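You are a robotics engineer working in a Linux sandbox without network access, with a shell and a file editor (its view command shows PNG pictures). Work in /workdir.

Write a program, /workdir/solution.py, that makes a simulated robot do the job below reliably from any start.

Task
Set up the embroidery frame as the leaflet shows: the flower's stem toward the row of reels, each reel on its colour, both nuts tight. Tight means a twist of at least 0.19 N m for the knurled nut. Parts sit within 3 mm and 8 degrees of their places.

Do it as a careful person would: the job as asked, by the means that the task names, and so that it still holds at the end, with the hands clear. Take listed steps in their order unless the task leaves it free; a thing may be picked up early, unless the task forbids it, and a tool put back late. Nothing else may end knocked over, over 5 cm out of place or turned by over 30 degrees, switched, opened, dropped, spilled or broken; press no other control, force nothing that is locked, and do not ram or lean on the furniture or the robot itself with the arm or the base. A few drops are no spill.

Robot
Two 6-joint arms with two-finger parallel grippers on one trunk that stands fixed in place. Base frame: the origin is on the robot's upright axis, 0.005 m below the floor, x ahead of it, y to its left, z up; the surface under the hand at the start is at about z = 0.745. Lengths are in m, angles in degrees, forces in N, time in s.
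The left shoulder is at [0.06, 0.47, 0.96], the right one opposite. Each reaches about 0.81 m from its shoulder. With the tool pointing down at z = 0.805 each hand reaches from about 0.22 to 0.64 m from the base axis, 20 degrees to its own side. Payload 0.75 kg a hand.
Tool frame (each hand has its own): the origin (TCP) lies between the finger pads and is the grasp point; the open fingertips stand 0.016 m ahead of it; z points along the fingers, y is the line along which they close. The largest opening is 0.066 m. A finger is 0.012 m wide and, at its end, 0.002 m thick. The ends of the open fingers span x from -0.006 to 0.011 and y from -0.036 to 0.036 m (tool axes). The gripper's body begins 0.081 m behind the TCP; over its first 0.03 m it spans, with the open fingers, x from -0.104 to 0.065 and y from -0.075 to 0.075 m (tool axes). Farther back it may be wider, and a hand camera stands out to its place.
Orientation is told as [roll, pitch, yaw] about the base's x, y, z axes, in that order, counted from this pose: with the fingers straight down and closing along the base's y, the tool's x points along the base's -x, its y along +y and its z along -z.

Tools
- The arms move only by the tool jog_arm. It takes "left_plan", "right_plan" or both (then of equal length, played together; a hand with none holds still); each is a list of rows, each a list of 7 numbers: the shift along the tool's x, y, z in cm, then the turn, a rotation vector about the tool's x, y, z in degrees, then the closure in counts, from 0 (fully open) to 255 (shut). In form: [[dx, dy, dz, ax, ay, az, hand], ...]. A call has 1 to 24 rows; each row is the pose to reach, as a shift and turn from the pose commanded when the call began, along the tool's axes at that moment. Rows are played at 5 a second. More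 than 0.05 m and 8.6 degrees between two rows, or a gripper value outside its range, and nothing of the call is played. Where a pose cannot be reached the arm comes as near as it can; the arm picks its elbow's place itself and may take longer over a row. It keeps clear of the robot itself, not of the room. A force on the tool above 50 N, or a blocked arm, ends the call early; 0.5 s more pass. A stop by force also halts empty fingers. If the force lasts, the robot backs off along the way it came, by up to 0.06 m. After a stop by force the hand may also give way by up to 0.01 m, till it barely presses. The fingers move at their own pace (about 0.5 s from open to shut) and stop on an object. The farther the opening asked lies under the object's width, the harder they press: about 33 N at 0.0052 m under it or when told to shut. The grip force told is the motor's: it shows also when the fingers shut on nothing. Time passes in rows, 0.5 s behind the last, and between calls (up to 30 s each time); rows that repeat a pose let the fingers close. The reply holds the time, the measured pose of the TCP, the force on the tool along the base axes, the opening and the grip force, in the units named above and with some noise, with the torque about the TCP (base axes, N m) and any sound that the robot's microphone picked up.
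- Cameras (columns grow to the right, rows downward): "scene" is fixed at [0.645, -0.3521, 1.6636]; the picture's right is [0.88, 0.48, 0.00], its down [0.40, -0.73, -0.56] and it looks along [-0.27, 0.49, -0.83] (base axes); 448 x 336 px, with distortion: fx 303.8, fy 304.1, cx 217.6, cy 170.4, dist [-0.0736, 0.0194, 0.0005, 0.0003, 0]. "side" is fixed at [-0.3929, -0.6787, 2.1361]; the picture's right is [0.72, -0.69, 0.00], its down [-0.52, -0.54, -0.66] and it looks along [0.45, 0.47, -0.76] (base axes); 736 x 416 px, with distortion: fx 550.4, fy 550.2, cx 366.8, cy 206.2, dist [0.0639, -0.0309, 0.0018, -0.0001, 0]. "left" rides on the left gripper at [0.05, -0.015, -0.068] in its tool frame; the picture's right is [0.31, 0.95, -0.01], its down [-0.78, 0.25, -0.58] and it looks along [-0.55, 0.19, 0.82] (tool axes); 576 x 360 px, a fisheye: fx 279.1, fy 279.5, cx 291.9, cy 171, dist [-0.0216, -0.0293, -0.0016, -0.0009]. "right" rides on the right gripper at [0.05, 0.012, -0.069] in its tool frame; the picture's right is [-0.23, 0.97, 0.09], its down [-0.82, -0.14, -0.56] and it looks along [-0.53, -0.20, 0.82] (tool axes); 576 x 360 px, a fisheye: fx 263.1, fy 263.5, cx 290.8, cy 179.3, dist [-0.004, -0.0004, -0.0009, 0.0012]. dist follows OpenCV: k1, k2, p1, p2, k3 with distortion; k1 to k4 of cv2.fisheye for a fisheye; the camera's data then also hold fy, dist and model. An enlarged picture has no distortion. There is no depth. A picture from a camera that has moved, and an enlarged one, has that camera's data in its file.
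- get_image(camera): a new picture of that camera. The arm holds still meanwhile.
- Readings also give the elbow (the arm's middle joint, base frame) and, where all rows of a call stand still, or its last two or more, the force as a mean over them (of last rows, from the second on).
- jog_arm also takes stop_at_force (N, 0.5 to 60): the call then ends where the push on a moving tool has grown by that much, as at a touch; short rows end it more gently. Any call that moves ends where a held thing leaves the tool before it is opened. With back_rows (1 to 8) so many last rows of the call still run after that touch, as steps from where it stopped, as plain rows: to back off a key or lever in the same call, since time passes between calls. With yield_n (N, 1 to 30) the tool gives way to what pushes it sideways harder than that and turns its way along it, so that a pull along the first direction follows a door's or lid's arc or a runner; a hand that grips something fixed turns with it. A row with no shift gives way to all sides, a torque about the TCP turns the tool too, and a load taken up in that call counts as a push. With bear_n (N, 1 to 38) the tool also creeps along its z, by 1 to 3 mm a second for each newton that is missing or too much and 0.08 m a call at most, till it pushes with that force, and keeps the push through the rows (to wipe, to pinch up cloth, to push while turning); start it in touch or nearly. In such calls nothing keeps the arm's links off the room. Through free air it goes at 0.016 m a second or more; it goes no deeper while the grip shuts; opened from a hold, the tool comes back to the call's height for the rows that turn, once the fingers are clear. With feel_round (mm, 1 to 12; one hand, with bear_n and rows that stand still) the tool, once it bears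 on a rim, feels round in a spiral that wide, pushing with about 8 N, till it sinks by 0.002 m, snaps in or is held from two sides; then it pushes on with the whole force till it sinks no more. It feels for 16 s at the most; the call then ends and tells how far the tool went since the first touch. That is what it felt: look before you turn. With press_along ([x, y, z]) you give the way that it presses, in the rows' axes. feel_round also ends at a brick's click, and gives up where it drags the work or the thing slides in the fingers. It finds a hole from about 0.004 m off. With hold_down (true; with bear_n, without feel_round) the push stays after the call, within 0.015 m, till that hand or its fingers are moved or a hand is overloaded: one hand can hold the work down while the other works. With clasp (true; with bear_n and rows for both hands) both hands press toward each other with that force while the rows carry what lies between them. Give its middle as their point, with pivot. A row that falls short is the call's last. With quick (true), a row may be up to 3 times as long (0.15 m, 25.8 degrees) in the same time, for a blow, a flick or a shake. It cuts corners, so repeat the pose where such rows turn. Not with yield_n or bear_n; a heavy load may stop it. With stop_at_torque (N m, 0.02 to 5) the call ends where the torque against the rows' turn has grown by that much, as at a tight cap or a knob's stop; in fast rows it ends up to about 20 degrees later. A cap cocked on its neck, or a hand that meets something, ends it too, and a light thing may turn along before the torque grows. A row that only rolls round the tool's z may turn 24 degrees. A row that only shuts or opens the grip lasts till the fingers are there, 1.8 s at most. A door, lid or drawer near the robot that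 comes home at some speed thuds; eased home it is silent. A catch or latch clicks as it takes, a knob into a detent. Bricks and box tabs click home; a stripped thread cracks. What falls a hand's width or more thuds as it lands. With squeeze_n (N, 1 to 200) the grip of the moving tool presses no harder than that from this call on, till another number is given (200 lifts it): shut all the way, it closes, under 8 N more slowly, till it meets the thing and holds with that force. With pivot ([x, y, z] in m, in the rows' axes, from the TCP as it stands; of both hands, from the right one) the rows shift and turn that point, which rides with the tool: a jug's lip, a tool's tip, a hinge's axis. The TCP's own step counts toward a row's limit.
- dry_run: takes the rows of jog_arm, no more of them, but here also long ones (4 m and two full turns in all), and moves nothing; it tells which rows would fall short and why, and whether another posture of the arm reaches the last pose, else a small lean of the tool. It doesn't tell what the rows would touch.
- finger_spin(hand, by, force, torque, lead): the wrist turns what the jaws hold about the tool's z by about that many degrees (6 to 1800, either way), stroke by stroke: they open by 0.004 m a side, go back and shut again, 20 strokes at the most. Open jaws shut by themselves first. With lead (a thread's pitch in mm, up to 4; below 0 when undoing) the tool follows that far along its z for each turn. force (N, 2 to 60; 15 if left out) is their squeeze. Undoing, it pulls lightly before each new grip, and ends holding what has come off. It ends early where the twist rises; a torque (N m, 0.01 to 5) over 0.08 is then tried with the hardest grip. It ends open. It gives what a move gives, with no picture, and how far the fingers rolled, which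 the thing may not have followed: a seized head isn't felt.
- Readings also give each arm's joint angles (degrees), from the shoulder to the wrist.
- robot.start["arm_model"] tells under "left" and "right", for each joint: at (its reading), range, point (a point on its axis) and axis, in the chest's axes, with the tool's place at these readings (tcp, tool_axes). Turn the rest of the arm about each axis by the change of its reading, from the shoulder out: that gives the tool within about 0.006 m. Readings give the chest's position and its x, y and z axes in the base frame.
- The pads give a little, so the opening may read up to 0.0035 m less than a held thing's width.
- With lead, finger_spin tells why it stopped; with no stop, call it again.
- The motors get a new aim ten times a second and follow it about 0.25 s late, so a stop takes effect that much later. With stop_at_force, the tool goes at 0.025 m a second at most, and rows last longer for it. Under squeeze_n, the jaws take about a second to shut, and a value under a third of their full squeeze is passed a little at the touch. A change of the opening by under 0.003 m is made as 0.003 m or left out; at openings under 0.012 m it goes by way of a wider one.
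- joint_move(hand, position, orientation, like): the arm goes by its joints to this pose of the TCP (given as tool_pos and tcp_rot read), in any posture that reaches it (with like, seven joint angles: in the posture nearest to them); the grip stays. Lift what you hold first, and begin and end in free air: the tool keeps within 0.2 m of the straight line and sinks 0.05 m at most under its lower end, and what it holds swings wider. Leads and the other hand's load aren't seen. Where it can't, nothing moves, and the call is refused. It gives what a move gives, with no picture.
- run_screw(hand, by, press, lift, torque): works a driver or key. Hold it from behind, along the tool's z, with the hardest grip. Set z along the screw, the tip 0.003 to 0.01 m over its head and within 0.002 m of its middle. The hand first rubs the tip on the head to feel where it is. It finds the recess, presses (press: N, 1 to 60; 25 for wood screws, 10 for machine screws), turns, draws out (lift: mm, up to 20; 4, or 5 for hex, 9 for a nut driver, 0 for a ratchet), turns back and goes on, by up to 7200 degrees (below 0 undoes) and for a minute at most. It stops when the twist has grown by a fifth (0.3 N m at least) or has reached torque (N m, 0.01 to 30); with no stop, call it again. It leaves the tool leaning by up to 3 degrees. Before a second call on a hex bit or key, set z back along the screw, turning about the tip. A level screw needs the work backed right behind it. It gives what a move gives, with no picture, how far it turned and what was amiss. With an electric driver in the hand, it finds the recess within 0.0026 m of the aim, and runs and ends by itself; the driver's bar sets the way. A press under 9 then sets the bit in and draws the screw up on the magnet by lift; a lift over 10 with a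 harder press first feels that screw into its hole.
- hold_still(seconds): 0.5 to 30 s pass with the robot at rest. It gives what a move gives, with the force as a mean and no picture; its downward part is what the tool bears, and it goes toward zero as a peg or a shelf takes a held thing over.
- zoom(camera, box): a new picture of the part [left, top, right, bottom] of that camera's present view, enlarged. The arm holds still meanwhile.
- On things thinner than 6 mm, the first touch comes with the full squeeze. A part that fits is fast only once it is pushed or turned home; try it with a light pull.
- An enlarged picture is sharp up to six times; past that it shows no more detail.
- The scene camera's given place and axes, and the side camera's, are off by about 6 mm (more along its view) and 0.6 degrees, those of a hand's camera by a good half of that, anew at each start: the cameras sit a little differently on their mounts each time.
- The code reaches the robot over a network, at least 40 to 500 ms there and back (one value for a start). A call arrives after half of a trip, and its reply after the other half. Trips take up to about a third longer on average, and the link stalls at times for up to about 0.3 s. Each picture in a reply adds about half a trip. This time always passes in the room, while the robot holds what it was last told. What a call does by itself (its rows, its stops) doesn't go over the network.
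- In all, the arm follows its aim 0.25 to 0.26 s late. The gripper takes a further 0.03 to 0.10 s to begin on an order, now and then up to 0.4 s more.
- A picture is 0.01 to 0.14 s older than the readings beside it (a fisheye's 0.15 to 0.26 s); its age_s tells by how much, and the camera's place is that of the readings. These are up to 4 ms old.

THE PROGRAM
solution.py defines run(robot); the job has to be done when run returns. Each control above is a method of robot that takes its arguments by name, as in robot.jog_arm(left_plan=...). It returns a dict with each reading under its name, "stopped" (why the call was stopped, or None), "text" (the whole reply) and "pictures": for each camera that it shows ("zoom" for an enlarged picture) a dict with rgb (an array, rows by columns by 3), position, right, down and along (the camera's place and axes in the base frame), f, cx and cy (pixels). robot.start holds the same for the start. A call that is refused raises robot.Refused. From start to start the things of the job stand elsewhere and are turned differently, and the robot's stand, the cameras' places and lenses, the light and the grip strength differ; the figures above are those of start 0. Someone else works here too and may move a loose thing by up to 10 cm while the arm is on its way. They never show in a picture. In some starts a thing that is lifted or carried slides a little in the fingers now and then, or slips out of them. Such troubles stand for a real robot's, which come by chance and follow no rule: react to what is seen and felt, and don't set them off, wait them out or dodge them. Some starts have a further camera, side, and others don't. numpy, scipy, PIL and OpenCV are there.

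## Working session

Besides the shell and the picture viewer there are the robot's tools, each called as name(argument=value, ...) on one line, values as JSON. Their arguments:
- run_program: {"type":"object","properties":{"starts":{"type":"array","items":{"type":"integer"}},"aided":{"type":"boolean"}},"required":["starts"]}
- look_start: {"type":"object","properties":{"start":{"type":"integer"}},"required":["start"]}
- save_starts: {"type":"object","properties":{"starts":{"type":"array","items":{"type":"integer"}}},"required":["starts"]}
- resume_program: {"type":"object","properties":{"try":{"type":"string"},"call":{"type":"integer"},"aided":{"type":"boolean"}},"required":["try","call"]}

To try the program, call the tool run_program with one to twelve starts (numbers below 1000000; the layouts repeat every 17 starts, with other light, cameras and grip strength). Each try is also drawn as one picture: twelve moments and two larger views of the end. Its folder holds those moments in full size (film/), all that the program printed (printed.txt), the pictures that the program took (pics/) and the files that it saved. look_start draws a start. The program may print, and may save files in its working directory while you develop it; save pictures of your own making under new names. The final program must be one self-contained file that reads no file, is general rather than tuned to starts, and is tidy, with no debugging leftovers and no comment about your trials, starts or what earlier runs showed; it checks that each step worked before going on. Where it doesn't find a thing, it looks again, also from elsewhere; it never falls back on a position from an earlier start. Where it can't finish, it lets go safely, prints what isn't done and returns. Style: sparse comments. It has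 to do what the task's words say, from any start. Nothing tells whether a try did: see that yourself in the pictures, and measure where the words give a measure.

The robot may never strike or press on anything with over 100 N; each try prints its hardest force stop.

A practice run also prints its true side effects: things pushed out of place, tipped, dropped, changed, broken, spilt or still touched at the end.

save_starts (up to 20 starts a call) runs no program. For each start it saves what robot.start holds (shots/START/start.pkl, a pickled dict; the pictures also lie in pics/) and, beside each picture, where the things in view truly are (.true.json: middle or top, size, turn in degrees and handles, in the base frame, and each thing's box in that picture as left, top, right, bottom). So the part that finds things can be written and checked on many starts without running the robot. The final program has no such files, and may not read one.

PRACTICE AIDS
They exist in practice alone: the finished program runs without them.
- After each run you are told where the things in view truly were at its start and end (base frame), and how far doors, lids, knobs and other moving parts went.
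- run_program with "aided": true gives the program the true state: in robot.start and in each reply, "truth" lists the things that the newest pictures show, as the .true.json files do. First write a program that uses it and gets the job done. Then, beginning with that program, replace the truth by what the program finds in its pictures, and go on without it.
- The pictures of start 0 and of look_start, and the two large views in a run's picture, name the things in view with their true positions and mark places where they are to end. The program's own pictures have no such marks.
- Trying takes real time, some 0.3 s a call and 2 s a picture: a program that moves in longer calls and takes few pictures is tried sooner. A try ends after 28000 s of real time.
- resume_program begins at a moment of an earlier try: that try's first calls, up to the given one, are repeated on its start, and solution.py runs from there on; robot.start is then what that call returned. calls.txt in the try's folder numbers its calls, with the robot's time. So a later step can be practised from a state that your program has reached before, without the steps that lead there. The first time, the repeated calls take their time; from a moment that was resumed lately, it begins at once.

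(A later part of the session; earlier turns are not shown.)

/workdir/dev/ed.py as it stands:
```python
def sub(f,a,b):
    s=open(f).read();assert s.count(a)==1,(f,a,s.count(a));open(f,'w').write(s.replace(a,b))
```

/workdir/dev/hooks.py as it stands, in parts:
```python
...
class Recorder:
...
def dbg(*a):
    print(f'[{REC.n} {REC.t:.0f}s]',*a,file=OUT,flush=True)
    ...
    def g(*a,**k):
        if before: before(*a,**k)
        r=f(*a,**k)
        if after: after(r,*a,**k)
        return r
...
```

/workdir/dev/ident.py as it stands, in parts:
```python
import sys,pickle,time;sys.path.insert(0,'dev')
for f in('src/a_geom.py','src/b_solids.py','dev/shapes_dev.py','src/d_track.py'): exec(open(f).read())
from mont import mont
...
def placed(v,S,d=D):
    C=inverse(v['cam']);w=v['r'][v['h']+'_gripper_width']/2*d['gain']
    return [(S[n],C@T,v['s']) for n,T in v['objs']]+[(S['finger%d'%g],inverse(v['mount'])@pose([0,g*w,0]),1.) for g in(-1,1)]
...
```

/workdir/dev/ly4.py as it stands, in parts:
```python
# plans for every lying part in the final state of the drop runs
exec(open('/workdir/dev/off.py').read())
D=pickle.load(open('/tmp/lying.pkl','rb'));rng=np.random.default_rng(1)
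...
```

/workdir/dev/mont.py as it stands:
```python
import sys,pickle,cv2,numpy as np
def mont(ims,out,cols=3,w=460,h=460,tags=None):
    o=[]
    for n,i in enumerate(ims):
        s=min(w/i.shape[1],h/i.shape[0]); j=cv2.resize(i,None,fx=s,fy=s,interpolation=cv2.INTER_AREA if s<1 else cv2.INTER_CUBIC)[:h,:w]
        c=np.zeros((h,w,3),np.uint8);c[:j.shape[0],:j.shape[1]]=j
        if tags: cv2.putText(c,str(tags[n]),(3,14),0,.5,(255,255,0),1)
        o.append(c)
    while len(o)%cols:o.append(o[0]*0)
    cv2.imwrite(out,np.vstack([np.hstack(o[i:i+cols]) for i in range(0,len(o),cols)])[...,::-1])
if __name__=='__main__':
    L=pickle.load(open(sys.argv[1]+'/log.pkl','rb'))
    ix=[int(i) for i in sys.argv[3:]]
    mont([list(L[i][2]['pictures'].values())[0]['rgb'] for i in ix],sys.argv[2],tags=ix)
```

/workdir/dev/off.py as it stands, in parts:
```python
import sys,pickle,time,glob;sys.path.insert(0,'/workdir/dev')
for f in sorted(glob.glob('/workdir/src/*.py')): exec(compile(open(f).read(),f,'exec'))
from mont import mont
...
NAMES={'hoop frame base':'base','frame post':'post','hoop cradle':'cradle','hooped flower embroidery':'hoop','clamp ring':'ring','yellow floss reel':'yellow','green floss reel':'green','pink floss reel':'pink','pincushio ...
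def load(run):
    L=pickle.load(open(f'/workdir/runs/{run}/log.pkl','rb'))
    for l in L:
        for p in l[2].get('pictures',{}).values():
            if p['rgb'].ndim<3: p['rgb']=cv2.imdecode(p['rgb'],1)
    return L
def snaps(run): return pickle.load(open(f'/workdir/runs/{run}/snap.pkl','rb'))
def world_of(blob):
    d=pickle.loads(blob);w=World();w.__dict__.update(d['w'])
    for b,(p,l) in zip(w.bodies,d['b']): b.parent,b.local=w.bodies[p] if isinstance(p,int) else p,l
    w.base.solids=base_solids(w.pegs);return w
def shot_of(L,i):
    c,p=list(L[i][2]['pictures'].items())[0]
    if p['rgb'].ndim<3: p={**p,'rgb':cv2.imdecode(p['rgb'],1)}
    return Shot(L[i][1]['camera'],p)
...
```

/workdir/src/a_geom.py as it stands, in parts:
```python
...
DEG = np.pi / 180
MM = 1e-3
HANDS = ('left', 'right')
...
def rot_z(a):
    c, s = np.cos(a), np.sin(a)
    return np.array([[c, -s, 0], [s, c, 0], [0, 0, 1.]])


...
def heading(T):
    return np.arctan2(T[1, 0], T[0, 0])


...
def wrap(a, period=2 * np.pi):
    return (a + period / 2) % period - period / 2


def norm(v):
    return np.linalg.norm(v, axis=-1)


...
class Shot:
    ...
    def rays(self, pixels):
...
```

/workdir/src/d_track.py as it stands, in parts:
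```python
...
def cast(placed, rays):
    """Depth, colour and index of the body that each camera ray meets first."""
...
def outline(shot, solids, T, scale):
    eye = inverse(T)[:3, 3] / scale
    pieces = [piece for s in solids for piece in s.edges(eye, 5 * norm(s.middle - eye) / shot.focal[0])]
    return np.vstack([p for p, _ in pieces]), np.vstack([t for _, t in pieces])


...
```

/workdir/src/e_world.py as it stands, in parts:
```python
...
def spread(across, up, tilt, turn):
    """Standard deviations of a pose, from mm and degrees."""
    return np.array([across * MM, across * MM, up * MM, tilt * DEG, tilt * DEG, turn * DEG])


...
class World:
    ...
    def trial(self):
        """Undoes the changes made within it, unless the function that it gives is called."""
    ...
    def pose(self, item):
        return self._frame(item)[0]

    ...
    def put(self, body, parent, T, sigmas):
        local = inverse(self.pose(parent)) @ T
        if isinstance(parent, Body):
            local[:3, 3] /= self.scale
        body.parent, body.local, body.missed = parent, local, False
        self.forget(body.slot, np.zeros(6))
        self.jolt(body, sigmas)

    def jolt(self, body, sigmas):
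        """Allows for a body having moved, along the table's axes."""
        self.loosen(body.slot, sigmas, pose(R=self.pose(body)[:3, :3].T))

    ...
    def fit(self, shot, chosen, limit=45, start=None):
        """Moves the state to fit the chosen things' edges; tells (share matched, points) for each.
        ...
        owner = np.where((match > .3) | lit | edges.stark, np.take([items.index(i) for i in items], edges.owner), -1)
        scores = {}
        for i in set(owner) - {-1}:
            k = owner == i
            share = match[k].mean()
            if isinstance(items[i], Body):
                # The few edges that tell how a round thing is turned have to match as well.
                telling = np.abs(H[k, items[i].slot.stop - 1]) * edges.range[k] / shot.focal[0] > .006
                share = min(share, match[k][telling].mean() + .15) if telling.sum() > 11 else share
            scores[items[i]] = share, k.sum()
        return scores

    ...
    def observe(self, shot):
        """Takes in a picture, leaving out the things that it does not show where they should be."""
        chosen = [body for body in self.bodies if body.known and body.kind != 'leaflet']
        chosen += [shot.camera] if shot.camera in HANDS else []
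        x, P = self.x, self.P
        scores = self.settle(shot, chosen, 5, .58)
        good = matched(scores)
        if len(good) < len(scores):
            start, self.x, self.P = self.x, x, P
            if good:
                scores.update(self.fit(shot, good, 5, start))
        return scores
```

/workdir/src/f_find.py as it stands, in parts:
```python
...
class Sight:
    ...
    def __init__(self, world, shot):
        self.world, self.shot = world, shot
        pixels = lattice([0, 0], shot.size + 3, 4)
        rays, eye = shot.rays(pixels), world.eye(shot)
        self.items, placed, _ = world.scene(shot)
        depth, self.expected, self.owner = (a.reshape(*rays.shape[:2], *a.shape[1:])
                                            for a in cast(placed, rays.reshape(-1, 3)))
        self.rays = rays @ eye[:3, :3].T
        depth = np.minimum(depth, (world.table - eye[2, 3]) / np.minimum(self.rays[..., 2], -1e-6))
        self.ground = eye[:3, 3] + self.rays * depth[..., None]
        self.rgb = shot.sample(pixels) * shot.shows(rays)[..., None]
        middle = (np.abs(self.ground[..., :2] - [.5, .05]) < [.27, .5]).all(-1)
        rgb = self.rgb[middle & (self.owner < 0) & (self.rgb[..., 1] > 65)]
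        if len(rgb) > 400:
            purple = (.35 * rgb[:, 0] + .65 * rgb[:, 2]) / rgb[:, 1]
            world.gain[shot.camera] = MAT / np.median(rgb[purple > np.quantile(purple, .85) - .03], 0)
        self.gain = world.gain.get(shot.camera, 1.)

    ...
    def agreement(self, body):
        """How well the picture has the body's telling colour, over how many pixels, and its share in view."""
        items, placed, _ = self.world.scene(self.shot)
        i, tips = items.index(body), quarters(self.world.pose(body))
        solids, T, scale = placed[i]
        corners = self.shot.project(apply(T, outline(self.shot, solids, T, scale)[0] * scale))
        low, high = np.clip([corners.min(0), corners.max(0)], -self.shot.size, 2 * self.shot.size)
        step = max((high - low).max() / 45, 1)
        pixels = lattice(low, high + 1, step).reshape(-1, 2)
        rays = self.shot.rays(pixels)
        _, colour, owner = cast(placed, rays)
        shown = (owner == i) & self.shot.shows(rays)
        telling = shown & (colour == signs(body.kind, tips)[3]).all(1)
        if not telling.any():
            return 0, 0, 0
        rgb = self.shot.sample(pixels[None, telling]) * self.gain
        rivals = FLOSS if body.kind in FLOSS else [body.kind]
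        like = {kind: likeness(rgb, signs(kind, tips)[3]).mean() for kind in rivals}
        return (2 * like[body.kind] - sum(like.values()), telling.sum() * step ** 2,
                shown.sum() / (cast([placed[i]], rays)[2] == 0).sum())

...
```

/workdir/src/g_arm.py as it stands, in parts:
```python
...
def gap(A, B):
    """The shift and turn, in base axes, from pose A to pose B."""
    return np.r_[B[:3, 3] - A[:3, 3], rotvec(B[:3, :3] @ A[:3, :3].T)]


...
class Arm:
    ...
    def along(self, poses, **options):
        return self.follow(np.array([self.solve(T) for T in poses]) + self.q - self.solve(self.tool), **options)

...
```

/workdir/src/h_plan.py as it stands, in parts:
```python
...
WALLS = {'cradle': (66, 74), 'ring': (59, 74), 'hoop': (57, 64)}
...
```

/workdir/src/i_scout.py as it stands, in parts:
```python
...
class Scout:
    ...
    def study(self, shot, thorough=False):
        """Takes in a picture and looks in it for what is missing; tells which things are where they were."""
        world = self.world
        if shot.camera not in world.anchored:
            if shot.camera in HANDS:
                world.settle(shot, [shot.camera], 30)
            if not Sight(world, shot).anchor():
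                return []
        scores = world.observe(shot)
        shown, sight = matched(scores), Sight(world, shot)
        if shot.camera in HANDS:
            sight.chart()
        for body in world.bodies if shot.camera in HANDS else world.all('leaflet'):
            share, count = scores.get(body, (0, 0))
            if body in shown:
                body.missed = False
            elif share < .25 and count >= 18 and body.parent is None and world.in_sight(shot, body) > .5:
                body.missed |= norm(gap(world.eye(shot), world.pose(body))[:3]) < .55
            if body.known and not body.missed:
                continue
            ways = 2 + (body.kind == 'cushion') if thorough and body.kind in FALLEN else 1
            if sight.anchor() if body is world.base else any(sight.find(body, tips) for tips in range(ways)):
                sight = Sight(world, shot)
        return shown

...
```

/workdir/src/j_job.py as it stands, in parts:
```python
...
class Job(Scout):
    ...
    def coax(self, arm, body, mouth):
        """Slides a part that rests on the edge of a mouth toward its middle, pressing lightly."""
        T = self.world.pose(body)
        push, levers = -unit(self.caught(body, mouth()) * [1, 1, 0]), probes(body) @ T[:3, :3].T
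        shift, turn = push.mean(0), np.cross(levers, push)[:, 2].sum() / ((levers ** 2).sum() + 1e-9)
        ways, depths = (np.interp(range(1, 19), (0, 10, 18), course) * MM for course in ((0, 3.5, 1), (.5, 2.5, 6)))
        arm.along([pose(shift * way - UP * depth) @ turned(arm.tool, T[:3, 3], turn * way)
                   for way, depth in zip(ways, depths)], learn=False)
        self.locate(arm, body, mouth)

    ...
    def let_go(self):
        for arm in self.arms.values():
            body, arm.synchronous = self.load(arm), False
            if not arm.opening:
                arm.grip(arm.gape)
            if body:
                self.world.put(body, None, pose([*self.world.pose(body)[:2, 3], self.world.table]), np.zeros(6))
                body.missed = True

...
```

```bash
cd /workdir && f(){ awk -F'[][ ]' -v a=$2 -v b=$3 '$2>=a && $2<=b' runs/028_start$1/dbg.txt | grep -v "nudge\|moved" | sed 's/see \([a-z]* *z\?\).*\(hoop:[0-9./]*\)[^|]*/\1 \2/; s/ [0-9]*s\]/]/; s/  */ /g' | cut -c1-140; }; f 140 331 354; f 139 414 455; f 143 444 472
```

```text
[331] grip left 0.0 -> 0.0 25.9
[331] SLIP hoop 0.0856090835958108
[331] TROUBLE injected slip
[332] grip left 20.7 -> 20.9 0.0
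[336] grip left 66.0 -> 66.1 0.2
[337] left hoop:0.73/178
[337] === MARK advance hoop
[337] carry hoop left cost 0.7 tilt -9 True [0.475, 0.051, 0.824] tips 0 0 w 0.008
[339] grip left 19.5 -> 19.4 0.0
[340] left hoop:0.76/213
[345] grip left 0.0 -> 6.7 33.0
[347] left hoop:0.15/174| hoop err [ 4.2 -1.8 0.4] tilt 0.2/0 yaw -0.0/108.0 doubt 2.45
[347] RETRIEVE hoop False hoop err [ 4.2 -1.8 0.4] tilt 0.2/0 yaw -0.0/108.0
[347] TROUBLE the hoop is not in the fingers as it should be
[351] grip left 19.5 -> 19.7 0.0
[354] left hoop:0.76/223
[354] placed hoop err [ 3.1 -1.5 0.9] tilt 0.0/0 yaw 0.0/108.0 [ 0.9 -1.1 -0. -0. -0. 0. ]
[354] SURVEY
[414] grip right 0.0 -> 0.0 23.2
[414] SLIP hoop 0.09793881061834812
[414] TROUBLE injected slip
[415] grip right 20.6 -> 21.0 0.0
[420] grip right 66.0 -> 65.9 0.1
[421] right hoop:0.70/169
[421] === MARK advance hoop
[421] carry hoop right cost 0.5 tilt -0 False [0.34, -0.15, 0.733] tips 0 0 w 0.007
[424] grip right 19.2 -> 19.2 0.2
[425] right hoop:0.74/218
[429] grip right 0.0 -> 6.2 32.8
[431] right hoop:0.75/174| hoop err [ 1.3 1. -0.1] tilt 0.6/1 yaw -0.5/-48.0 doubt 0.51
[435] right hoop:0.66/174| hoop err [ 1.4 -0.9 0.9] tilt 0.3/0 yaw -154.2/158.0 doubt 0.39
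[437] grip right 19.2 -> 19.2 0.2
[440] right hoop:0.70/223
[440] placed hoop err [ 1.4 -0.1 0.4] tilt 0.0/0 yaw -154.3/158.0 [-1.3 0.5 0. 0. 0. 0. ]
[440] seat error [-124.6 -250.5 -79.9 -0. 0. -73.5] False
[440] === MARK advance hoop
[440] carry hoop left cost 1.9 tilt -26 True [0.466, 0.101, 0.813] tips 0 0 w 0.007
[444] grip right 66.0 -> 65.9 0.0
[449] grip left 19.2 -> 19.0 0.1
[450] left hoop:0.15/122
[450] found hoop 0 hoop err [ 1.3 -0.4 0.4] tilt 0.0/0 yaw 158.6/158.0
[450] RETRIEVE hoop True hoop err [ 1.3 -0.4 0.4] tilt 0.0/0 yaw 158.5/158.0
[450] seat error [-124.8 -250.8 -79.9 -0. 0. -120.8] False
[450] === MARK advance hoop
[450] carry hoop left cost 2.5 tilt -26 True [0.466, 0.101, 0.813] tips 0 0 w 0.007
[446] grip right 18.9 -> 19.2 0.1
[447] right hoop:0.75/151
[452] grip right 0.0 -> 6.0 32.3
[453] STOPPED jog_arm stopped in row 7 (right hand): the held thing left the tool
[453] TROUBLE the right arm was stopped in row 7 (right hand): the held thing left the tool; the commanded pose is now the measured one
[454] grip right 18.9 -> 19.0 0.0
[459] grip right 66.0 -> 66.0 0.0
[460] right hoop:0.71/181
[460] === MARK advance hoop
[460] carry hoop right cost 2.5 tilt -33 True [0.502, 0.032, 0.811] tips 0 0 w 0.007
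[463] grip right 18.9 -> 19.0 0.1
[464] right hoop:0.71/166
[468] grip right 0.0 -> 5.5 32.3
[470] right hoop:0.15/128| hoop err [ 0.4 -0.6 0.6] tilt 0.4/0 yaw 0.1/-69.0 doubt 2.48
[470] RETRIEVE hoop False hoop err [ 0.4 -0.6 0.6] tilt 0.4/0 yaw 0.1/-69.0
[470] TROUBLE the hoop is not in the fingers as it should be
[471] STOPPED jog_arm stopped in row 7 (right hand): the held thing left the tool
[471] TROUBLE the right arm was stopped in row 7 (right hand): the held thing left the tool; the commanded pose is now the measured one
[472] grip right 18.9 -> 19.0 0.0
[472] SURVEY
```

```bash
cd /workdir && export OMP_NUM_THREADS=1 OPENBLAS_NUM_THREADS=1 && cat > dev/tell.py <<'E'
# how the few edges that tell a round part's turn match, against its true turn
src=open('/workdir/dev/off.py').read().replace("exec(compile(open(f).read(),","exec(compile(open(f).read().replace('                share = min(share, match[k][telling]','                TELL[items[i]]=(share,telling.sum(),match[k][telling].mean() if telling.any() else 0)\\n                share = min(share, match[k][telling]'),")
TELL={};exec(src)
rows=[]
for run in sys.argv[2:]:
    L=pickle.load(open(f'/workdir/runs/{run}/log.pkl','rb'));S=snaps(run)
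    for key in S:
        if key[0]!='pic' or key[1]<25 or 'pictures' not in L[key[1]][2]: continue
        w=world_of(S[key]);sh=shot_of(L,key[1])
        if sh.camera not in HANDS or sh.camera not in w.anchored: continue
        TELL.clear();chosen=[b for b in w.bodies if b.known and b.kind!='leaflet']+[sh.camera];w.fit(sh,chosen)
        for b,(s,n,m) in TELL.items():
            t=[t for t in L[key[1]][2].get('truth',[]) if NAMES.get(t['name'])==b.kind]
            if b.kind in WALLS and t and s>.38: rows.append((b.kind,run,key[1],s,n,m,abs(wrap(heading(w.pose(b))/DEG-t[0]['yaw'],360 if b.kind=='hoop' else 180))))
pickle.dump(rows,open(sys.argv[1],'wb'))
E
python3 dev/tell.py /tmp/ta.pkl 028_start139 028_start140 027_start117 027_start121 & python3 dev/tell.py /tmp/tb.pkl 028_start143 028_start145 027_start107 027_start113 027_start131; wait; python3 - <<'E'
import pickle,numpy as np
R=pickle.load(open('/tmp/ta.pkl','rb'))+pickle.load(open('/tmp/tb.pkl','rb'))
for kind in('hoop','ring','cradle'):
  for lo,hi in((0,3),(4,5),(6,8),(9,11),(12,999)):
    o=f'{kind} n {lo}-{hi}: '
    for a,b in((0,2.5),(2.5,10),(10,400)):
        m=np.array([r[5] for r in R if r[0]==kind and lo<=r[4]<=hi and a<=r[6]<b]);o+=f' err{a}-{b}: {(m>.23).sum()}/{len(m)}'
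    print(o)
E
```

```text
hoop n 0-3:  err0-2.5: 39/441 err2.5-10: 0/0 err10-400: 0/0
hoop n 4-5:  err0-2.5: 69/70 err2.5-10: 0/0 err10-400: 0/0
hoop n 6-8:  err0-2.5: 274/275 err2.5-10: 1/2 err10-400: 0/6
hoop n 9-11:  err0-2.5: 136/138 err2.5-10: 0/0 err10-400: 0/10
hoop n 12-999:  err0-2.5: 39/39 err2.5-10: 0/0 err10-400: 0/5
ring n 0-3:  err0-2.5: 48/140 err2.5-10: 0/0 err10-400: 0/0
ring n 4-5:  err0-2.5: 28/29 err2.5-10: 0/0 err10-400: 0/0
ring n 6-8:  err0-2.5: 21/21 err2.5-10: 0/0 err10-400: 0/0
ring n 9-11:  err0-2.5: 34/35 err2.5-10: 0/0 err10-400: 0/0
ring n 12-999:  err0-2.5: 817/837 err2.5-10: 0/1 err10-400: 0/1
cradle n 0-3:  err0-2.5: 20/130 err2.5-10: 0/0 err10-400: 0/0
cradle n 4-5:  err0-2.5: 19/21 err2.5-10: 0/0 err10-400: 0/0
cradle n 6-8:  err0-2.5: 37/42 err2.5-10: 0/0 err10-400: 0/0
cradle n 9-11:  err0-2.5: 39/47 err2.5-10: 0/0 err10-400: 0/0
cradle n 12-999:  err0-2.5: 705/719 err2.5-10: 0/0 err10-400: 0/4
```

```bash
cd /workdir && python3 - <<'E'
import sys;sys.path.insert(0,'dev')
from ed import sub
sub('src/e_world.py',"if telling.sum() > 11 else","if telling.sum() > 3 else")
sub('src/j_job.py',"""                self.world.put(body, None, pose([*self.world.pose(body)[:2, 3], self.world.table]), np.zeros(6))
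""","""                T = self.world.pose(body)
                self.world.put(body, None, pose([*T[:2, 3], self.world.table], rot_z(heading(T))), spread(4, 0, 0, 5))
""")
E
cat src/*.py > /tmp/final.py; python3 - <<'E'
import ast,re,collections
s=open('/tmp/final.py').read();t=ast.parse(s)
words=collections.Counter(re.findall(r'[A-Za-z_]\w*',s))
for n in ast.walk(t):
    if isinstance(n,(ast.FunctionDef,ast.ClassDef)) and words[n.name]<2: print('unused def',n.name)
    if isinstance(n,ast.FunctionDef):
        loads={x.id for x in ast.walk(n) if isinstance(x,ast.Name) and isinstance(x.ctx,ast.Load)}
        for x in ast.walk(n):
            nm=x.id if isinstance(x,ast.Name) and isinstance(x.ctx,ast.Store) else x.arg if isinstance(x,ast.arg) else None
            if nm and nm not in loads and nm not in('_','self'): print('unused local',n.name,nm)
loads={x.id for x in ast.walk(t) if isinstance(x,ast.Name) and isinstance(x.ctx,ast.Load)}|{x.attr for x in ast.walk(t) if isinstance(x,ast.Attribute) and isinstance(x.ctx,ast.Load)}
for n in ast.walk(t):
    if isinstance(n,ast.Name) and isinstance(n.ctx,ast.Store) and n.id not in loads and n.id!='_': print('unused name',n.id)
    if isinstance(n,ast.Attribute) and isinstance(n.ctx,ast.Store) and n.attr not in loads: print('unused attr',n.attr)
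E
awk 'length>120{print FILENAME": "FNR": "length}' src/*.py; awk -F'[][ ]' '$2>=700 && $2<=790' runs/027_start121/dbg.txt | grep "turn \|TROUBLE\|stroke\|found\|RETR" | cut -c1-140
```

```text
unused def run
unused local edges eye
unused local __init__ solids
unused attr expected
[712 1188s] turn 120 0.13 stop False w 0.0229 Tz 0.07 before ((0.849, -42.0, 0), ([0.48, 0.002], -105.0))
[715 1192s] stroke right tilt -0 43
[733 1230s] turn 322 0.13 stop False w 0.0229 Tz 0.07 before ((0.848, -162.0, 0), ([0.48, 0.002], -105.0))
[741 1254s] turn 322 0.13 stop False w 0.0229 Tz 0.04 before ((0.847, -125.0, 0), ([0.479, 0.002], -105.0))
[750 1280s] turn 322 0.13 stop False w 0.0223 Tz 0.04 before ((0.846, -86.0, 0), ([0.479, 0.002], -105.0))
[762 1310s] turn 322 0.13 stop False w 0.0223 Tz 0.04 before ((0.845, -45.0, 0), ([0.479, 0.002], -105.0))
[766 1321s] RETRIEVE nut False nut err [ 6.  -0.5  1.2] tilt 0.2/0
[766 1321s] TROUBLE the nut is not on its rod
[785 1372s] stroke right tilt -0 42
```

```bash
cd /workdir; awk -F'[][ ]' '$2>=750 && $2<=786' runs/027_start121/dbg.txt | grep -v "nudge" | cut -c1-190; python3 - <<'E'
import pickle
L=pickle.load(open('/workdir/runs/027_start121/log.pkl','rb'))
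for i in range(759,770):
    T=[(t['name'][:6],t['centre'],t['yaw']) for t in L[i][2].get('truth',[]) if t['name'] in('hoop frame base','knurled nut')];print(i,L[i][0],T)
E
```

```text
[750 1280s]     moved right 43 miss [ 0.8  0.6  2.6  0.1 -0.1 -0.2] F [-4.6, -5.5, 8.0]
[750 1280s] turn 322 0.13 stop False w 0.0223 Tz 0.04 before ((0.846, -86.0, 0), ([0.479, 0.002], -105.0))
[751 1281s]   grip right 38.1 -> 38.3 0.1
[753 1291s]     moved right 44 miss [-1.   0.4 -2.6 -0.1  0.2  0. ] F [-12.3, -10.1, -0.2]
[754 1291s]   see right  base:0.67/79 crad:0.60/58 ring:0.78/189 hoop:0.33/71 cush:0.38/11 pink:0.49/23 post:0.84/9 nut:0.69/49 righ:0.91/99
[755 1293s]     moved right 1 miss [ 1.8  1.3  5.1  0.3 -0.2  0.1] F [-7.1, -5.6, -5.1]
[756 1294s]     moved right 1 miss [ 1.5  1.1  5.3  0.2 -0.3 -0.2] F [-12.0, -9.4, -2.3]
[757 1295s]     moved right 1 miss [ 1.7  1.2  5.3  0.3 -0.3 -0.1] F [4.8, 3.4, 1.5]
[758 1296s]     moved right 1 miss [ 0.3 -0.7  1.9 -0.2 -0.  -0. ] F [6.6, 5.5, 3.3]
[759 1297s]     moved right 1 miss [ 0.3 -0.7  1.9 -0.2 -0.   0. ] F [6.4, 5.9, 3.1]
[760 1298s]   grip right 0.0 -> 22.7 33.2
[762 1310s]     moved right 43 miss [ 1.   0.2  1.9  0.3 -0.4  0. ] F [-7.3, -6.6, 6.0]
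[762 1310s] turn 322 0.13 stop False w 0.0223 Tz 0.04 before ((0.845, -45.0, 0), ([0.479, 0.002], -105.0))
[763 1311s]   grip right 38.1 -> 38.3 0.0
[765 1321s]     moved right 44 miss [-3.5 -1.5 -8.2 -0.3  0.6 -0.1] F [-0.5, -0.8, 7.2]
[766 1321s]   see right  base:0.03/62 crad:0.14/61 ring:0.15/157 hoop:0.07/64 cush:0.37/8 pink:0.66/14 post:0.30/11 nut:0.29/40 righ:0.75/99
[766 1321s] RETRIEVE nut False nut err [ 6.  -0.5  1.2] tilt 0.2/0
[766 1321s] TROUBLE the nut is not on its rod
[767 1324s]     moved right 4 miss [-0.4 -1.  -3.7 -0.2  0.2 -0.2] F [-0.6, -0.1, -5.8]
[770 1334s]     moved right 37 miss [-3.8 -2.1 -2.5 -0.6 -0.   0.2] F [12.8, 13.5, 3.0]
[771 1335s]   grip right 66.0 -> 66.1 0.1
[772 1335s]   see right  base:0.13/126 crad:0.24/58 ring:0.12/155 hoop:0.29/27 cush:0.12/24 post:0.39/6 nut:0.16/20 nut:0.23/23 righ:0.91/96
[772 1335s] MISSED ['nut']
[773 1340s]     moved right 10 miss [-1.6  1.5 -0.5  0.1 -0.8  0. ] F [2.6, 2.7, 4.7]
[774 1340s]   see right  base:0.12/221 crad:0.18/68 ring:0.07/175 hoop:0.07/24 cush:0.10/17 pink:0.78/31 gree:0.12/29 yell:0.16/26 post:0.17/7 nut:0.11/28 righ:0.88/96
[774 1340s] MISSED ['nut']
[775 1347s]     moved right 22 miss [ 1.1 -1.2  2.1 -0.2 -0.3  0.1] F [1.5, 1.2, 4.1]
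[776 1347s]   see right  base:0.26/144 crad:0.17/79 ring:0.27/189 hoop:0.18/24 cush:0.07/9 pink:0.54/24 gree:0.66/26 yell:0.36/33 post:0.03/6 nut:0.16/18 nut:0.23/29 righ:0.88/96
[776 1347s] MISSED ['nut']
[777 1350s]     moved right 1 miss [ 0.7 -0.8 -0.6 -0.4 -0.   0. ] F [0.2, 0.3, -6.9]
[778 1354s]     moved right 15 miss [ 1.  -0.2 -0.  -0.1 -0.3  0.2] F [7.0, 9.3, 2.0]
[779 1354s]   see right  base:0.33/134 crad:0.33/68 ring:0.36/124 hoop:0.46/37 cush:0.22/16 pink:0.62/5 gree:0.59/15 yell:0.67/26 post:0.26/9 nut:0.35/20 nut:0.34/19 righ:0.91/96
[779 1354s] MISSED ['nut']
[780 1361s]     moved right 20 miss [-0.7 -0.7  1.  -0.  -0.1 -0.2] F [10.0, -1.8, 3.4]
[782 1367s]     moved left 23 miss [-1.6  0.6 -3.5  0.3  0.   0.1] F [-8.4, 13.3, -2.6]
[783 1367s]   see left  base:0.71/244 crad:0.34/87 ring:0.53/196 hoop:0.42/27 cush:0.69/23 pink:0.60/29 gree:0.64/22 yell:0.58/25 post:0.39/6 post:0.51/8 nut:0.44/24 nut:0.04/24 left:0.94/12
[783 1367s] MISSED ['nut']
[784 1372s]     moved left 8 miss [-0.2  0.   0.5  0.2  0.1  0.4] F [-17.5, 21.0, -3.1]
[785 1372s]   see left  base:0.80/145 crad:0.49/85 ring:0.57/280 hoop:0.43/65 cush:0.31/25 yell:0.77/5 post:0.14/5 post:0.95/4 nut:0.38/16 nut:0.45/32 left:0.92/120
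[785 1372s] === MARK advance nut
[785 1372s] stroke right tilt -0 42
[786 1374s]     moved left 2 miss [-0.2 -1.  -2.5 -0.2  0.2 -0.1] F [16.5, -22.2, 2.4]
759 jog_arm [('hoop f', [0.479, 0.002, 0.79], -105.0), ('knurle', [0.487, -0.086, 0.845], -45.0), ('knurle', [0.53, 0.075, 0.841], -52.0)]
760 jog_arm [('hoop f', [0.479, 0.002, 0.79], -105.0), ('knurle', [0.487, -0.086, 0.845], -45.0), ('knurle', [0.53, 0.075, 0.841], -52.0)]
761 jog_arm [('hoop f', [0.479, 0.002, 0.79], -105.0), ('knurle', [0.487, -0.087, 0.845], 130.0), ('knurle', [0.53, 0.075, 0.841], -52.0)]
762 jog_arm [('hoop f', [0.479, 0.002, 0.79], -105.0), ('knurle', [0.487, -0.087, 0.844], -13.0), ('knurle', [0.53, 0.075, 0.841], -52.0)]
763 jog_arm [('hoop f', [0.479, 0.002, 0.79], -105.0), ('knurle', [0.487, -0.087, 0.844], -13.0), ('knurle', [0.53, 0.075, 0.841], -52.0)]
764 jog_arm [('hoop f', [0.472, 0.001, 0.79], -108.0), ('knurle', [0.475, -0.087, 0.844], -11.0), ('knurle', [0.526, 0.072, 0.841], -55.0)]
765 jog_arm [('hoop f', [0.472, 0.001, 0.79], -108.0), ('knurle', [0.475, -0.087, 0.844], 4.0), ('knurle', [0.526, 0.072, 0.841], -55.0)]
766 get_image [('hoop f', [0.472, 0.001, 0.79], -108.0), ('knurle', [0.475, -0.087, 0.844], 4.0), ('knurle', [0.526, 0.072, 0.841], -55.0)]
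767 jog_arm [('hoop f', [0.472, 0.001, 0.79], -108.0), ('knurle', [0.475, -0.087, 0.844], 4.0), ('knurle', [0.526, 0.072, 0.841], -55.0)]
768 joint_move [('hoop f', [0.472, 0.001, 0.79], -108.0), ('knurle', [0.475, -0.087, 0.844], 4.0), ('knurle', [0.526, 0.072, 0.841], -55.0)]
769 jog_arm [('hoop f', [0.472, 0.001, 0.79], -108.0), ('knurle', [0.475, -0.087, 0.844], 4.0), ('knurle', [0.526, 0.072, 0.841], -55.0)]
```

```bash
cd /workdir && awk -F'[][ ]' '$2>=741 && $2<=760' runs/027_start121/dbg.txt | grep "nudge\|moved" | cut -c1-120; python3 - <<'E'
exec(open('/workdir/dev/off.py').read())
L=pickle.load(open('/workdir/runs/027_start121/log.pkl','rb'));S=snaps('027_start121')
for k in S:
    if k[0]=='pic' and 715<k[1]<800: print(k,pickle.loads(S[k])['a']['right']['bias']/DEG)
for i in range(750,766):
    r=L[i][2];print(i,L[i][0],r.get('right_joint angles'),np.round(L[i][1].get('right_plan',[[0]])[-1],2), [l for l in r['text'].split('\n') if not l.startswith(('left_','right_','time_s','chest'))])
E
```

```text
[741 1254s]     moved right 43 miss [ 1.1 -0.6  2.4  0.1 -0.2 -0.2] F [0.5, -0.4, 7.0]
[744 1266s]     moved right 44 miss [-1.4  2.1 -0.9  0.   0.1  0.1] F [-0.1, -0.5, 2.7]
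[745 1266s]     nudge [ 1.1 -2.2 -0.3 -0.1 -0.1 -0.1]
[746 1267s]     moved right 1 miss [ 0.6  0.1  1.1 -0.  -0.   0.1] F [-12.7, -10.2, -3.1]
[746 1267s]     nudge [-0.3  0.1 -1.3  0.1 -0.3 -0. ]
[747 1268s]     moved right 1 miss [ 0.9  0.   0.6  0.  -0.2  0. ] F [-0.5, 0.4, 3.4]
[750 1280s]     moved right 43 miss [ 0.8  0.6  2.6  0.1 -0.1 -0.2] F [-4.6, -5.5, 8.0]
[753 1291s]     moved right 44 miss [-1.   0.4 -2.6 -0.1  0.2  0. ] F [-12.3, -10.1, -0.2]
[754 1291s]     nudge [ 1.5 -0.9  0.6  0.  -0.3 -0. ]
[755 1293s]     moved right 1 miss [ 1.8  1.3  5.1  0.3 -0.2  0.1] F [-7.1, -5.6, -5.1]
[755 1293s]     nudge [-1.5 -1.1 -5.2  0.1  0.3 -0. ]
[756 1294s]     moved right 1 miss [ 1.5  1.1  5.3  0.2 -0.3 -0.2] F [-12.0, -9.4, -2.3]
[756 1294s]     nudge [-1.6 -1.  -5.3  0.1  0.3 -0. ]
[757 1295s]     moved right 1 miss [ 1.7  1.2  5.3  0.3 -0.3 -0.1] F [4.8, 3.4, 1.5]
[757 1295s]     nudge [-1.9 -1.  -5.3  0.1  0.3 -0.3]
[758 1296s]     moved right 1 miss [ 0.3 -0.7  1.9 -0.2 -0.  -0. ] F [6.6, 5.5, 3.3]
[758 1296s]     nudge [-0.3  0.7 -1.9  0.4 -0.1 -0.1]
[759 1297s]     moved right 1 miss [ 0.3 -0.7  1.9 -0.2 -0.   0. ] F [6.4, 5.9, 3.1]
('pic', 719) [-0.34  1.11 -1.68  0.55  0.51 -0.19]
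('pic', 722) [-0.32  1.41 -1.59  0.56  0.54 -0.18]
('pic', 729) [-0.44  0.8  -1.48  0.47  0.71 -0.27]
('pic', 737) [-0.4   1.03 -1.52  0.49  0.72 -0.23]
('pic', 745) [-0.33  0.78 -1.56  0.54  0.74 -0.23]
('pic', 754) [-0.32  0.82 -1.56  0.55  0.78 -0.22]
('pic', 766) [-0.31  0.84 -1.53  0.54  0.72 -0.17]
('pic', 772) [-0.14  0.55 -0.68  0.54  0.66 -0.15]
('pic', 774) [ 0.08  0.19  0.09  0.37 -0.06 -0.1 ]
('pic', 776) [ 0.07  0.16  0.07  0.32 -0.03 -0.1 ]
('pic', 779) [ 0.07  0.19  0.04  0.23 -0.01 -0.11]
('pic', 783) [ 0.05  0.16  0.04  0.22  0.   -0.1 ]
('pic', 785) [ 0.05  0.16  0.04  0.22  0.   -0.1 ]
('pic', 791) [ 0.03 -0.01  0.07  0.2  -0.03 -0.12]
('pic', 794) [ 0.1   0.05  0.16  0.17 -0.08 -0.08]
750 jog_arm [41.1, 54.1, 0.0, 41.5, 1.9, 85.2, 161.7] [  0.01  -0.     0.05   0.07  -0.   142.5  255.  ] ["right joints allow a turn about the tool's z of: [10.0, -330.0]"]
751 jog_arm [41.1, 54.1, 0.0, 41.4, 2.0, 85.3, 161.7] [  0.    0.    0.    0.    0.    0.  107.9] ["right joints allow a turn about the tool's z of: [10.0, -330.0]"]
752 jog_arm [41.1, 54.1, 0.0, 41.0, 1.9, 85.5, -10.3] [   0.3    -0.19   -0.92   -1.3     0.03 -172.68  107.9 ] ["right joints allow a turn about the tool's z of: [180.0, -160.0]"]
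753 jog_arm [41.2, 53.2, 0.0, 43.3, 2.0, 84.0, -160.4] [   0.33    0.05    0.72   -0.46    0.04 -149.95  107.9 ] ["right joints allow a turn about the tool's z of: [330.0, -10.0]"]
754 get_image None [0] ['taken']
755 jog_arm [41.1, 53.4, 0.0, 41.8, 1.7, 84.9, -160.5] [  0.49   0.05  -2.62   0.37   2.61   0.45 107.9 ] ["right joints allow a turn about the tool's z of: [330.0, -10.0]"]
756 jog_arm [41.1, 53.4, 0.0, 41.8, 1.6, 84.9, -160.5] [ -0.2    0.13   1.28  -0.41  -1.37  -0.44 107.9 ] ["right joints allow a turn about the tool's z of: [330.0, -10.0]"]
757 jog_arm [41.1, 53.4, 0.0, 41.8, 1.6, 84.8, -160.8] [ -0.14   0.07   0.25  -0.13  -0.31  -0.17 107.9 ] ["right joints allow a turn about the tool's z of: [330.0, -10.0]"]
758 jog_arm [41.1, 53.4, 0.0, 42.5, 1.6, 84.7, -160.6] [ -0.18   0.03   0.27   0.    -0.45   0.41 107.9 ] ["right joints allow a turn about the tool's z of: [330.0, -10.0]"]
759 jog_arm [41.1, 53.4, 0.0, 42.5, 1.6, 84.7, -160.6] [  0.    -0.01   0.02   0.05   0.02  -0.03 107.9 ] ["right joints allow a turn about the tool's z of: [330.0, -10.0]"]
760 jog_arm [41.1, 53.4, 0.0, 42.6, 1.8, 84.7, -160.7] [  0.   0.   0.   0.   0.   0. 255.] ["right joints allow a turn about the tool's z of: [330.0, -10.0]"]
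761 jog_arm [41.1, 53.5, 0.0, 42.8, 1.8, 84.1, 19.1] [  -0.26    0.1     1.49    2.54   -0.82 -179.86  255.  ] ["right joints allow a turn about the tool's z of: [150.0, -190.0]"]
762 jog_arm [41.1, 53.5, 0.0, 42.9, 1.8, 84.3, 161.8] [  0.01  -0.     0.05   0.07  -0.   142.5  255.  ] ["right joints allow a turn about the tool's z of: [10.0, -330.0]"]
763 jog_arm [41.1, 54.2, 0.0, 42.9, 1.8, 84.3, 161.9] [  0.    0.    0.    0.    0.    0.  107.9] ["right joints allow a turn about the tool's z of: [10.0, -330.0]"]
764 jog_arm [41.1, 54.3, 0.0, 42.6, 2.1, 84.7, -10.3] [   0.39   -0.09   -0.86   -1.58   -0.02 -172.86  107.9 ] ["right joints allow a turn about the tool's z of: [180.0, -160.0]"]
765 jog_arm [41.1, 53.0, 0.0, 45.2, 2.1, 82.7, -160.4] [   0.35    0.05    0.72   -0.46    0.04 -149.95  107.9 ] ["right joints allow a turn about the tool's z of: [330.0, -10.0]"]
```

```bash
cd /workdir && cat > dev/bias.py <<'E'
import pickle,glob,sys,numpy as np,re
for d in sorted(glob.glob('/workdir/runs/%s*'%sys.argv[1])):
    S=pickle.load(open(d+'/snap.pkl','rb'));out=[]
    marks=[(0,'-')]+[(int(a),b) for a,b in re.findall(r'\[(\d+) \d+s\] === MARK advance (\w+)',open(d+'/dbg.txt').read())]
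    for h in('left','right'):
        seq=[(k[1],np.degrees(np.abs(pickle.loads(S[k])['a'][h]['bias'])).max()) for k in S if k[0]=='pic'];on=None
        for i,b in seq+[(9999,0)]:
            if b>.6: on=[i,i,b] if on is None else [on[0],i,max(b,on[2])]
            elif on: out.append(f"{h[0]} {on[0]}-{on[1]} {[m for a,m in marks if a<=on[0]][-1]} {on[2]:.1f}");on=None
    print(d[-8:],'; '.join(out))
E
python3 dev/bias.py 027; python3 - <<'E'
exec(open('/workdir/dev/off.py').read())
L=pickle.load(open('/workdir/runs/027_start121/log.pkl','rb'));S=snaps('027_start121')
for i in range(680,722):
    r=L[i][2]
    if ('pic',i) in S: print(i,'bias',pickle.loads(S['pic',i])['a']['right']['bias']/DEG)
    elif 'right_plan' in L[i][1] or L[i][1].get('hand')=='right': print(i,L[i][0][:5],r.get('right_joint angles'),len(L[i][1].get('right_plan',[])), [l[:90] for l in r['text'].split('\n') if not l.startswith(('left_','right_','time_s','chest')) and 'allow' not in l])
E
```

```text
start105 l 528-528 nut 0.6; l 568-568 nut 0.8; r 499-652 nut 0.6
start107 l 457-457 nut 0.8; l 471-481 nut 1.1; l 495-495 nut 0.7; l 509-520 nut 1.7; l 552-582 nut 1.3; l 600-600 nut 0.8; r 285-285 post 0.7; r 637-637 nut 0.6; r 642-778 nut 2.2
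start109 l 444-444 nut 0.9; r 469-605 nut 2.0
start113 l 329-334 ring 0.9; r 449-465 nut 0.7; r 594-601 nut 0.9
start115 l 430-430 nut 0.9; l 555-573 nut 1.5; r 109-154 pink 0.7
start116 l 597-597 nut 0.6; r 497-624 nut 1.9
start117 r 67-71 pink 0.7; r 554-554 nut 0.6; r 569-582 nut 0.8
start119 l 386-389 nut 1.0; r 475-606 nut 1.8
start120 l 375-375 ring 0.6; l 572-572 nut 0.6; r 607-619 nut 1.0; r 635-676 nut 0.9; r 698-705 nut 0.8; r 718-733 nut 0.8
start121 l 267-275 cradle 0.9; l 298-298 hoop 0.8; l 332-332 ring 0.6; l 432-432 nut 0.6; l 444-444 nut 1.0; l 496-510 nut 0.7; l 533-533 nut 0.7; l 561-561 nut 0.9; l 587-587 nut 1.0; r 697-772 nut 1.7; r 862-886 nut 0.8
start125 l 395-411 ring 0.6; l 423-430 ring 0.7; l 455-459 ring 1.1; l 473-515 ring 0.8
start131 l 562-663 nut 1.7; l 679-686 nut 1.5; l 709-715 nut 0.7; r 414-421 ring 0.7; r 736-752 nut 1.0
684 bias [ 0.03  0.2  -0.02  0.14  0.05  0.02]
688 jog_a [7.6, -6.7, 0.0, 116.9, 0.1, 69.5, 46.9] 24 []
689 jog_a [17.5, 16.3, 0.0, 128.3, -12.5, 37.3, 105.3] 23 []
690 jog_a [17.5, 16.3, 0.0, 128.5, -12.5, 37.3, 105.3] 2 []
691 bias [ 0.03  0.36 -0.24  0.32  0.12 -0.05]
692 jog_a [17.6, 18.8, 0.0, 129.1, -13.4, 34.2, 106.6] 3 []
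693 jog_a [17.6, 21.4, 0.0, 129.1, -15.0, 31.7, 107.7] 4 []
694 jog_a [17.6, 21.6, 0.0, 129.1, -15.1, 31.4, 108.2] 2 []
695 jog_a [17.6, 21.7, 0.0, 128.9, -15.0, 31.6, 108.0] 2 []
696 jog_a [17.4, 16.7, 0.0, 128.5, -13.0, 37.0, 105.1] 7 []
697 bias [ 0.03  0.43 -0.29  0.7   0.19 -0.59]
698 jog_a [16.9, -0.5, 0.0, 120.0, -8.2, 62.4, 97.9] 8 []
699 jog_a [37.2, 37.9, 0.0, 58.9, 1.6, 76.1, 7.9] 24 []
700 jog_a [40.0, 44.6, 0.0, 54.4, 3.0, 72.5, -4.8] 9 []
701 bias [-0.27  0.82 -0.44  0.69  0.2  -0.55]
702 jog_a [40.6, 44.4, 0.0, 57.6, 3.1, 68.8, -3.9] 5 []
703 bias [-0.29  0.82 -0.66  0.69  0.26 -0.51]
704 bias [-0.29  0.82 -0.66  0.69  0.26 -0.51]
705 bias [-0.29  0.82 -0.66  0.69  0.26 -0.51]
706 jog_a [40.6, 44.4, 0.0, 57.6, 3.1, 68.8, -4.7] 2 []
707 jog_a [40.6, 44.4, 0.0, 57.9, 3.2, 68.8, -5.8] 2 []
708 jog_a [40.6, 44.4, 0.0, 57.9, 3.2, 68.9, -6.3] 2 []
709 jog_a [40.6, 45.0, 0.0, 57.6, 3.5, 69.4, -7.8] 2 []
710 jog_a [40.5, 45.5, 0.0, 57.6, 3.6, 69.4, -8.0] 6 []
711 bias [-0.29  0.94 -0.87  0.56  0.26 -0.24]
712 jog_a [43.6, 58.1, 0.0, 33.5, -5.5, 92.0, 115.7] 17 []
713 jog_a [43.4, 58.1, 0.0, 33.5, -5.5, 91.5, 115.8] 2 []
714 jog_a [43.3, 49.7, 0.0, 39.5, -5.5, 93.6, 115.6] 9 []
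715 bias [-0.29  1.09 -1.63  0.56  0.45 -0.23]
716 jog_a [40.9, 48.9, 0.0, 40.9, 1.5, 91.4, 0.8] 24 []
717 jog_a [40.8, 53.5, 0.0, 36.2, 1.9, 90.8, -2.8] 5 []
718 jog_a [40.8, 53.5, 0.0, 36.2, 2.0, 90.9, -2.8] 2 []
719 bias [-0.34  1.11 -1.68  0.55  0.51 -0.19]
720 jog_a [41.2, 53.2, 0.0, 42.3, 1.9, 85.1, -3.0] 7 []
721 jog_a [41.1, 53.9, 0.0, 41.6, 2.0, 85.1, -160.4] 23 []
```

```bash
cd /workdir && export OMP_NUM_THREADS=1 OPENBLAS_NUM_THREADS=1 && cat > dev/bshift.py <<'E'
# pictures in which the base matched badly: what a wider search makes of them
exec(open('/workdir/dev/off.py').read());import re
for d in sorted(sum((glob.glob('/workdir/runs/%s*'%a) for a in sys.argv[1:]),[])):
    run=d.split('/')[-1]
    bad=[int(a) for a,s,n in re.findall(r'\[(\d+) \d+s\]   see (?:left|right)  base:([\d.]+)/(\d+)',open(d+'/dbg.txt').read()) if float(s)<.38 and int(n)>30 and int(a)>30]
    if not bad: continue
    L=pickle.load(open(d+'/log.pkl','rb'));S=snaps(run);out=[]
    for i in bad[:8]:
        if ('pic',i) not in S: continue
        w=world_of(S['pic',i]);sh=shot_of(L,i);a=w.observe(sh).get(w.base,(0,0));T=w.pose(w.base)
        w.jolt(w.base,spread(6,0,0,3));sc=w.observe(sh);b=sc.get(w.base,(0,0));g=gap(T,w.pose(w.base))
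        out.append(f'{i} {a[0]:.2f}/{a[1]}>{b[0]:.2f} {norm(g[:2])/MM:.1f}mm {g[5]/DEG:.1f}')
    print(run,len(bad),'; '.join(out))
E
python3 dev/bshift.py 027 028 021
```

```text
021_start104 4 360 0.45/79>0.47 2.4mm -0.5; 367 0.48/103>0.48 1.2mm -0.3; 755 0.08/74>0.80 12.9mm -8.3; 763 0.07/80>0.67 11.7mm -7.5
021_start106 1 74 0.37/50>0.68 0.8mm -0.1
021_start108 3 83 0.31/59>0.63 1.5mm 0.1; 94 0.36/66>0.55 1.3mm 0.1; 605 0.47/106>0.87 6.5mm -0.1
021_start111 1 37 0.51/41>0.55 0.6mm -0.2
027_start115 2 33 0.19/46>0.32 0.0mm 0.0; 43 0.30/44>0.50 1.0mm 1.1
027_start116 1 287 0.37/55>0.45 2.0mm 0.5
027_start121 6 368 0.36/52>0.50 4.5mm -0.0; 766 0.03/62>0.48 6.8mm -3.3; 772 0.13/126>0.51 6.3mm -3.3; 774 0.12/221>0.80 6.4mm -3.3; 776 0.26/144>0.67 3.9mm -2.4; 779 0.33/134>0.61 3.2mm -2.0
027_start131 1 512 0.36/183>0.41 0.5mm 0.0
028_start140 6 328 0.36/37>0.48 1.3mm 0.7; 347 0.33/87>0.34 0.4mm -0.0; 354 0.37/53>0.46 0.8mm 0.5; 400 0.32/95>0.44 1.9mm -0.1; 850 0.30/53>0.37 0.3mm -0.2; 952 0.37/51>0.36 0.3mm -0.4
028_start144 2 765 0.28/69>0.26 0.1mm -0.1; 863 0.29/70>0.29 0.1mm -0.1
```

```bash
cd /workdir && python3 - <<'E'
import sys;sys.path.insert(0,'dev')
from ed import sub
sub('src/d_track.py',"""            solids, T, scale = placed[i]
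            points, tangents = outline(shot, *placed[i])
""","""            solids, T, scale = placed[i]
            points, tangents = outline(shot, solids, T, scale)
""")
sub('src/f_find.py',"""        depth, self.expected, self.owner = (a.reshape(*rays.shape[:2], *a.shape[1:])
                                            for a in cast(placed, rays.reshape(-1, 3)))
""","""        depth, self.owner = (a.reshape(rays.shape[:2]) for a in cast(placed, rays.reshape(-1, 3))[::2])
""")
sub('src/e_world.py',"""                scores.update(self.fit(shot, good, 5, start))
        return scores
""","""                scores.update(self.fit(shot, good, 5, start))
        return scores

    def track(self, shot):
        \"\"\"Takes in a picture, following the base if that has been pushed along.\"\"\"
        scores = self.observe(shot)
        share, count = scores.get(self.base, (0, 0))
        if share < .2 and count > 30:
            with self.trial() as keep:
                self.jolt(self.base, spread(6, 0, 0, 3))
                wider = self.observe(shot)
                if wider.get(self.base, (0, 0))[0] > .45:
                    keep()
                    return wider
        return scores
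""")
sub('src/i_scout.py',"        scores = world.observe(shot)\n","        scores = world.track(shot)\n")
E
dev/build.sh dev/x_all.py && echo built; python3 -c "print([(s,s%17) for s in range(200,217)])"
```

```text
built
[(200, 13), (201, 14), (202, 15), (203, 16), (204, 0), (205, 1), (206, 2), (207, 3), (208, 4), (209, 5), (210, 6), (211, 7), (212, 8), (213, 9), (214, 10), (215, 11), (216, 12)]
```

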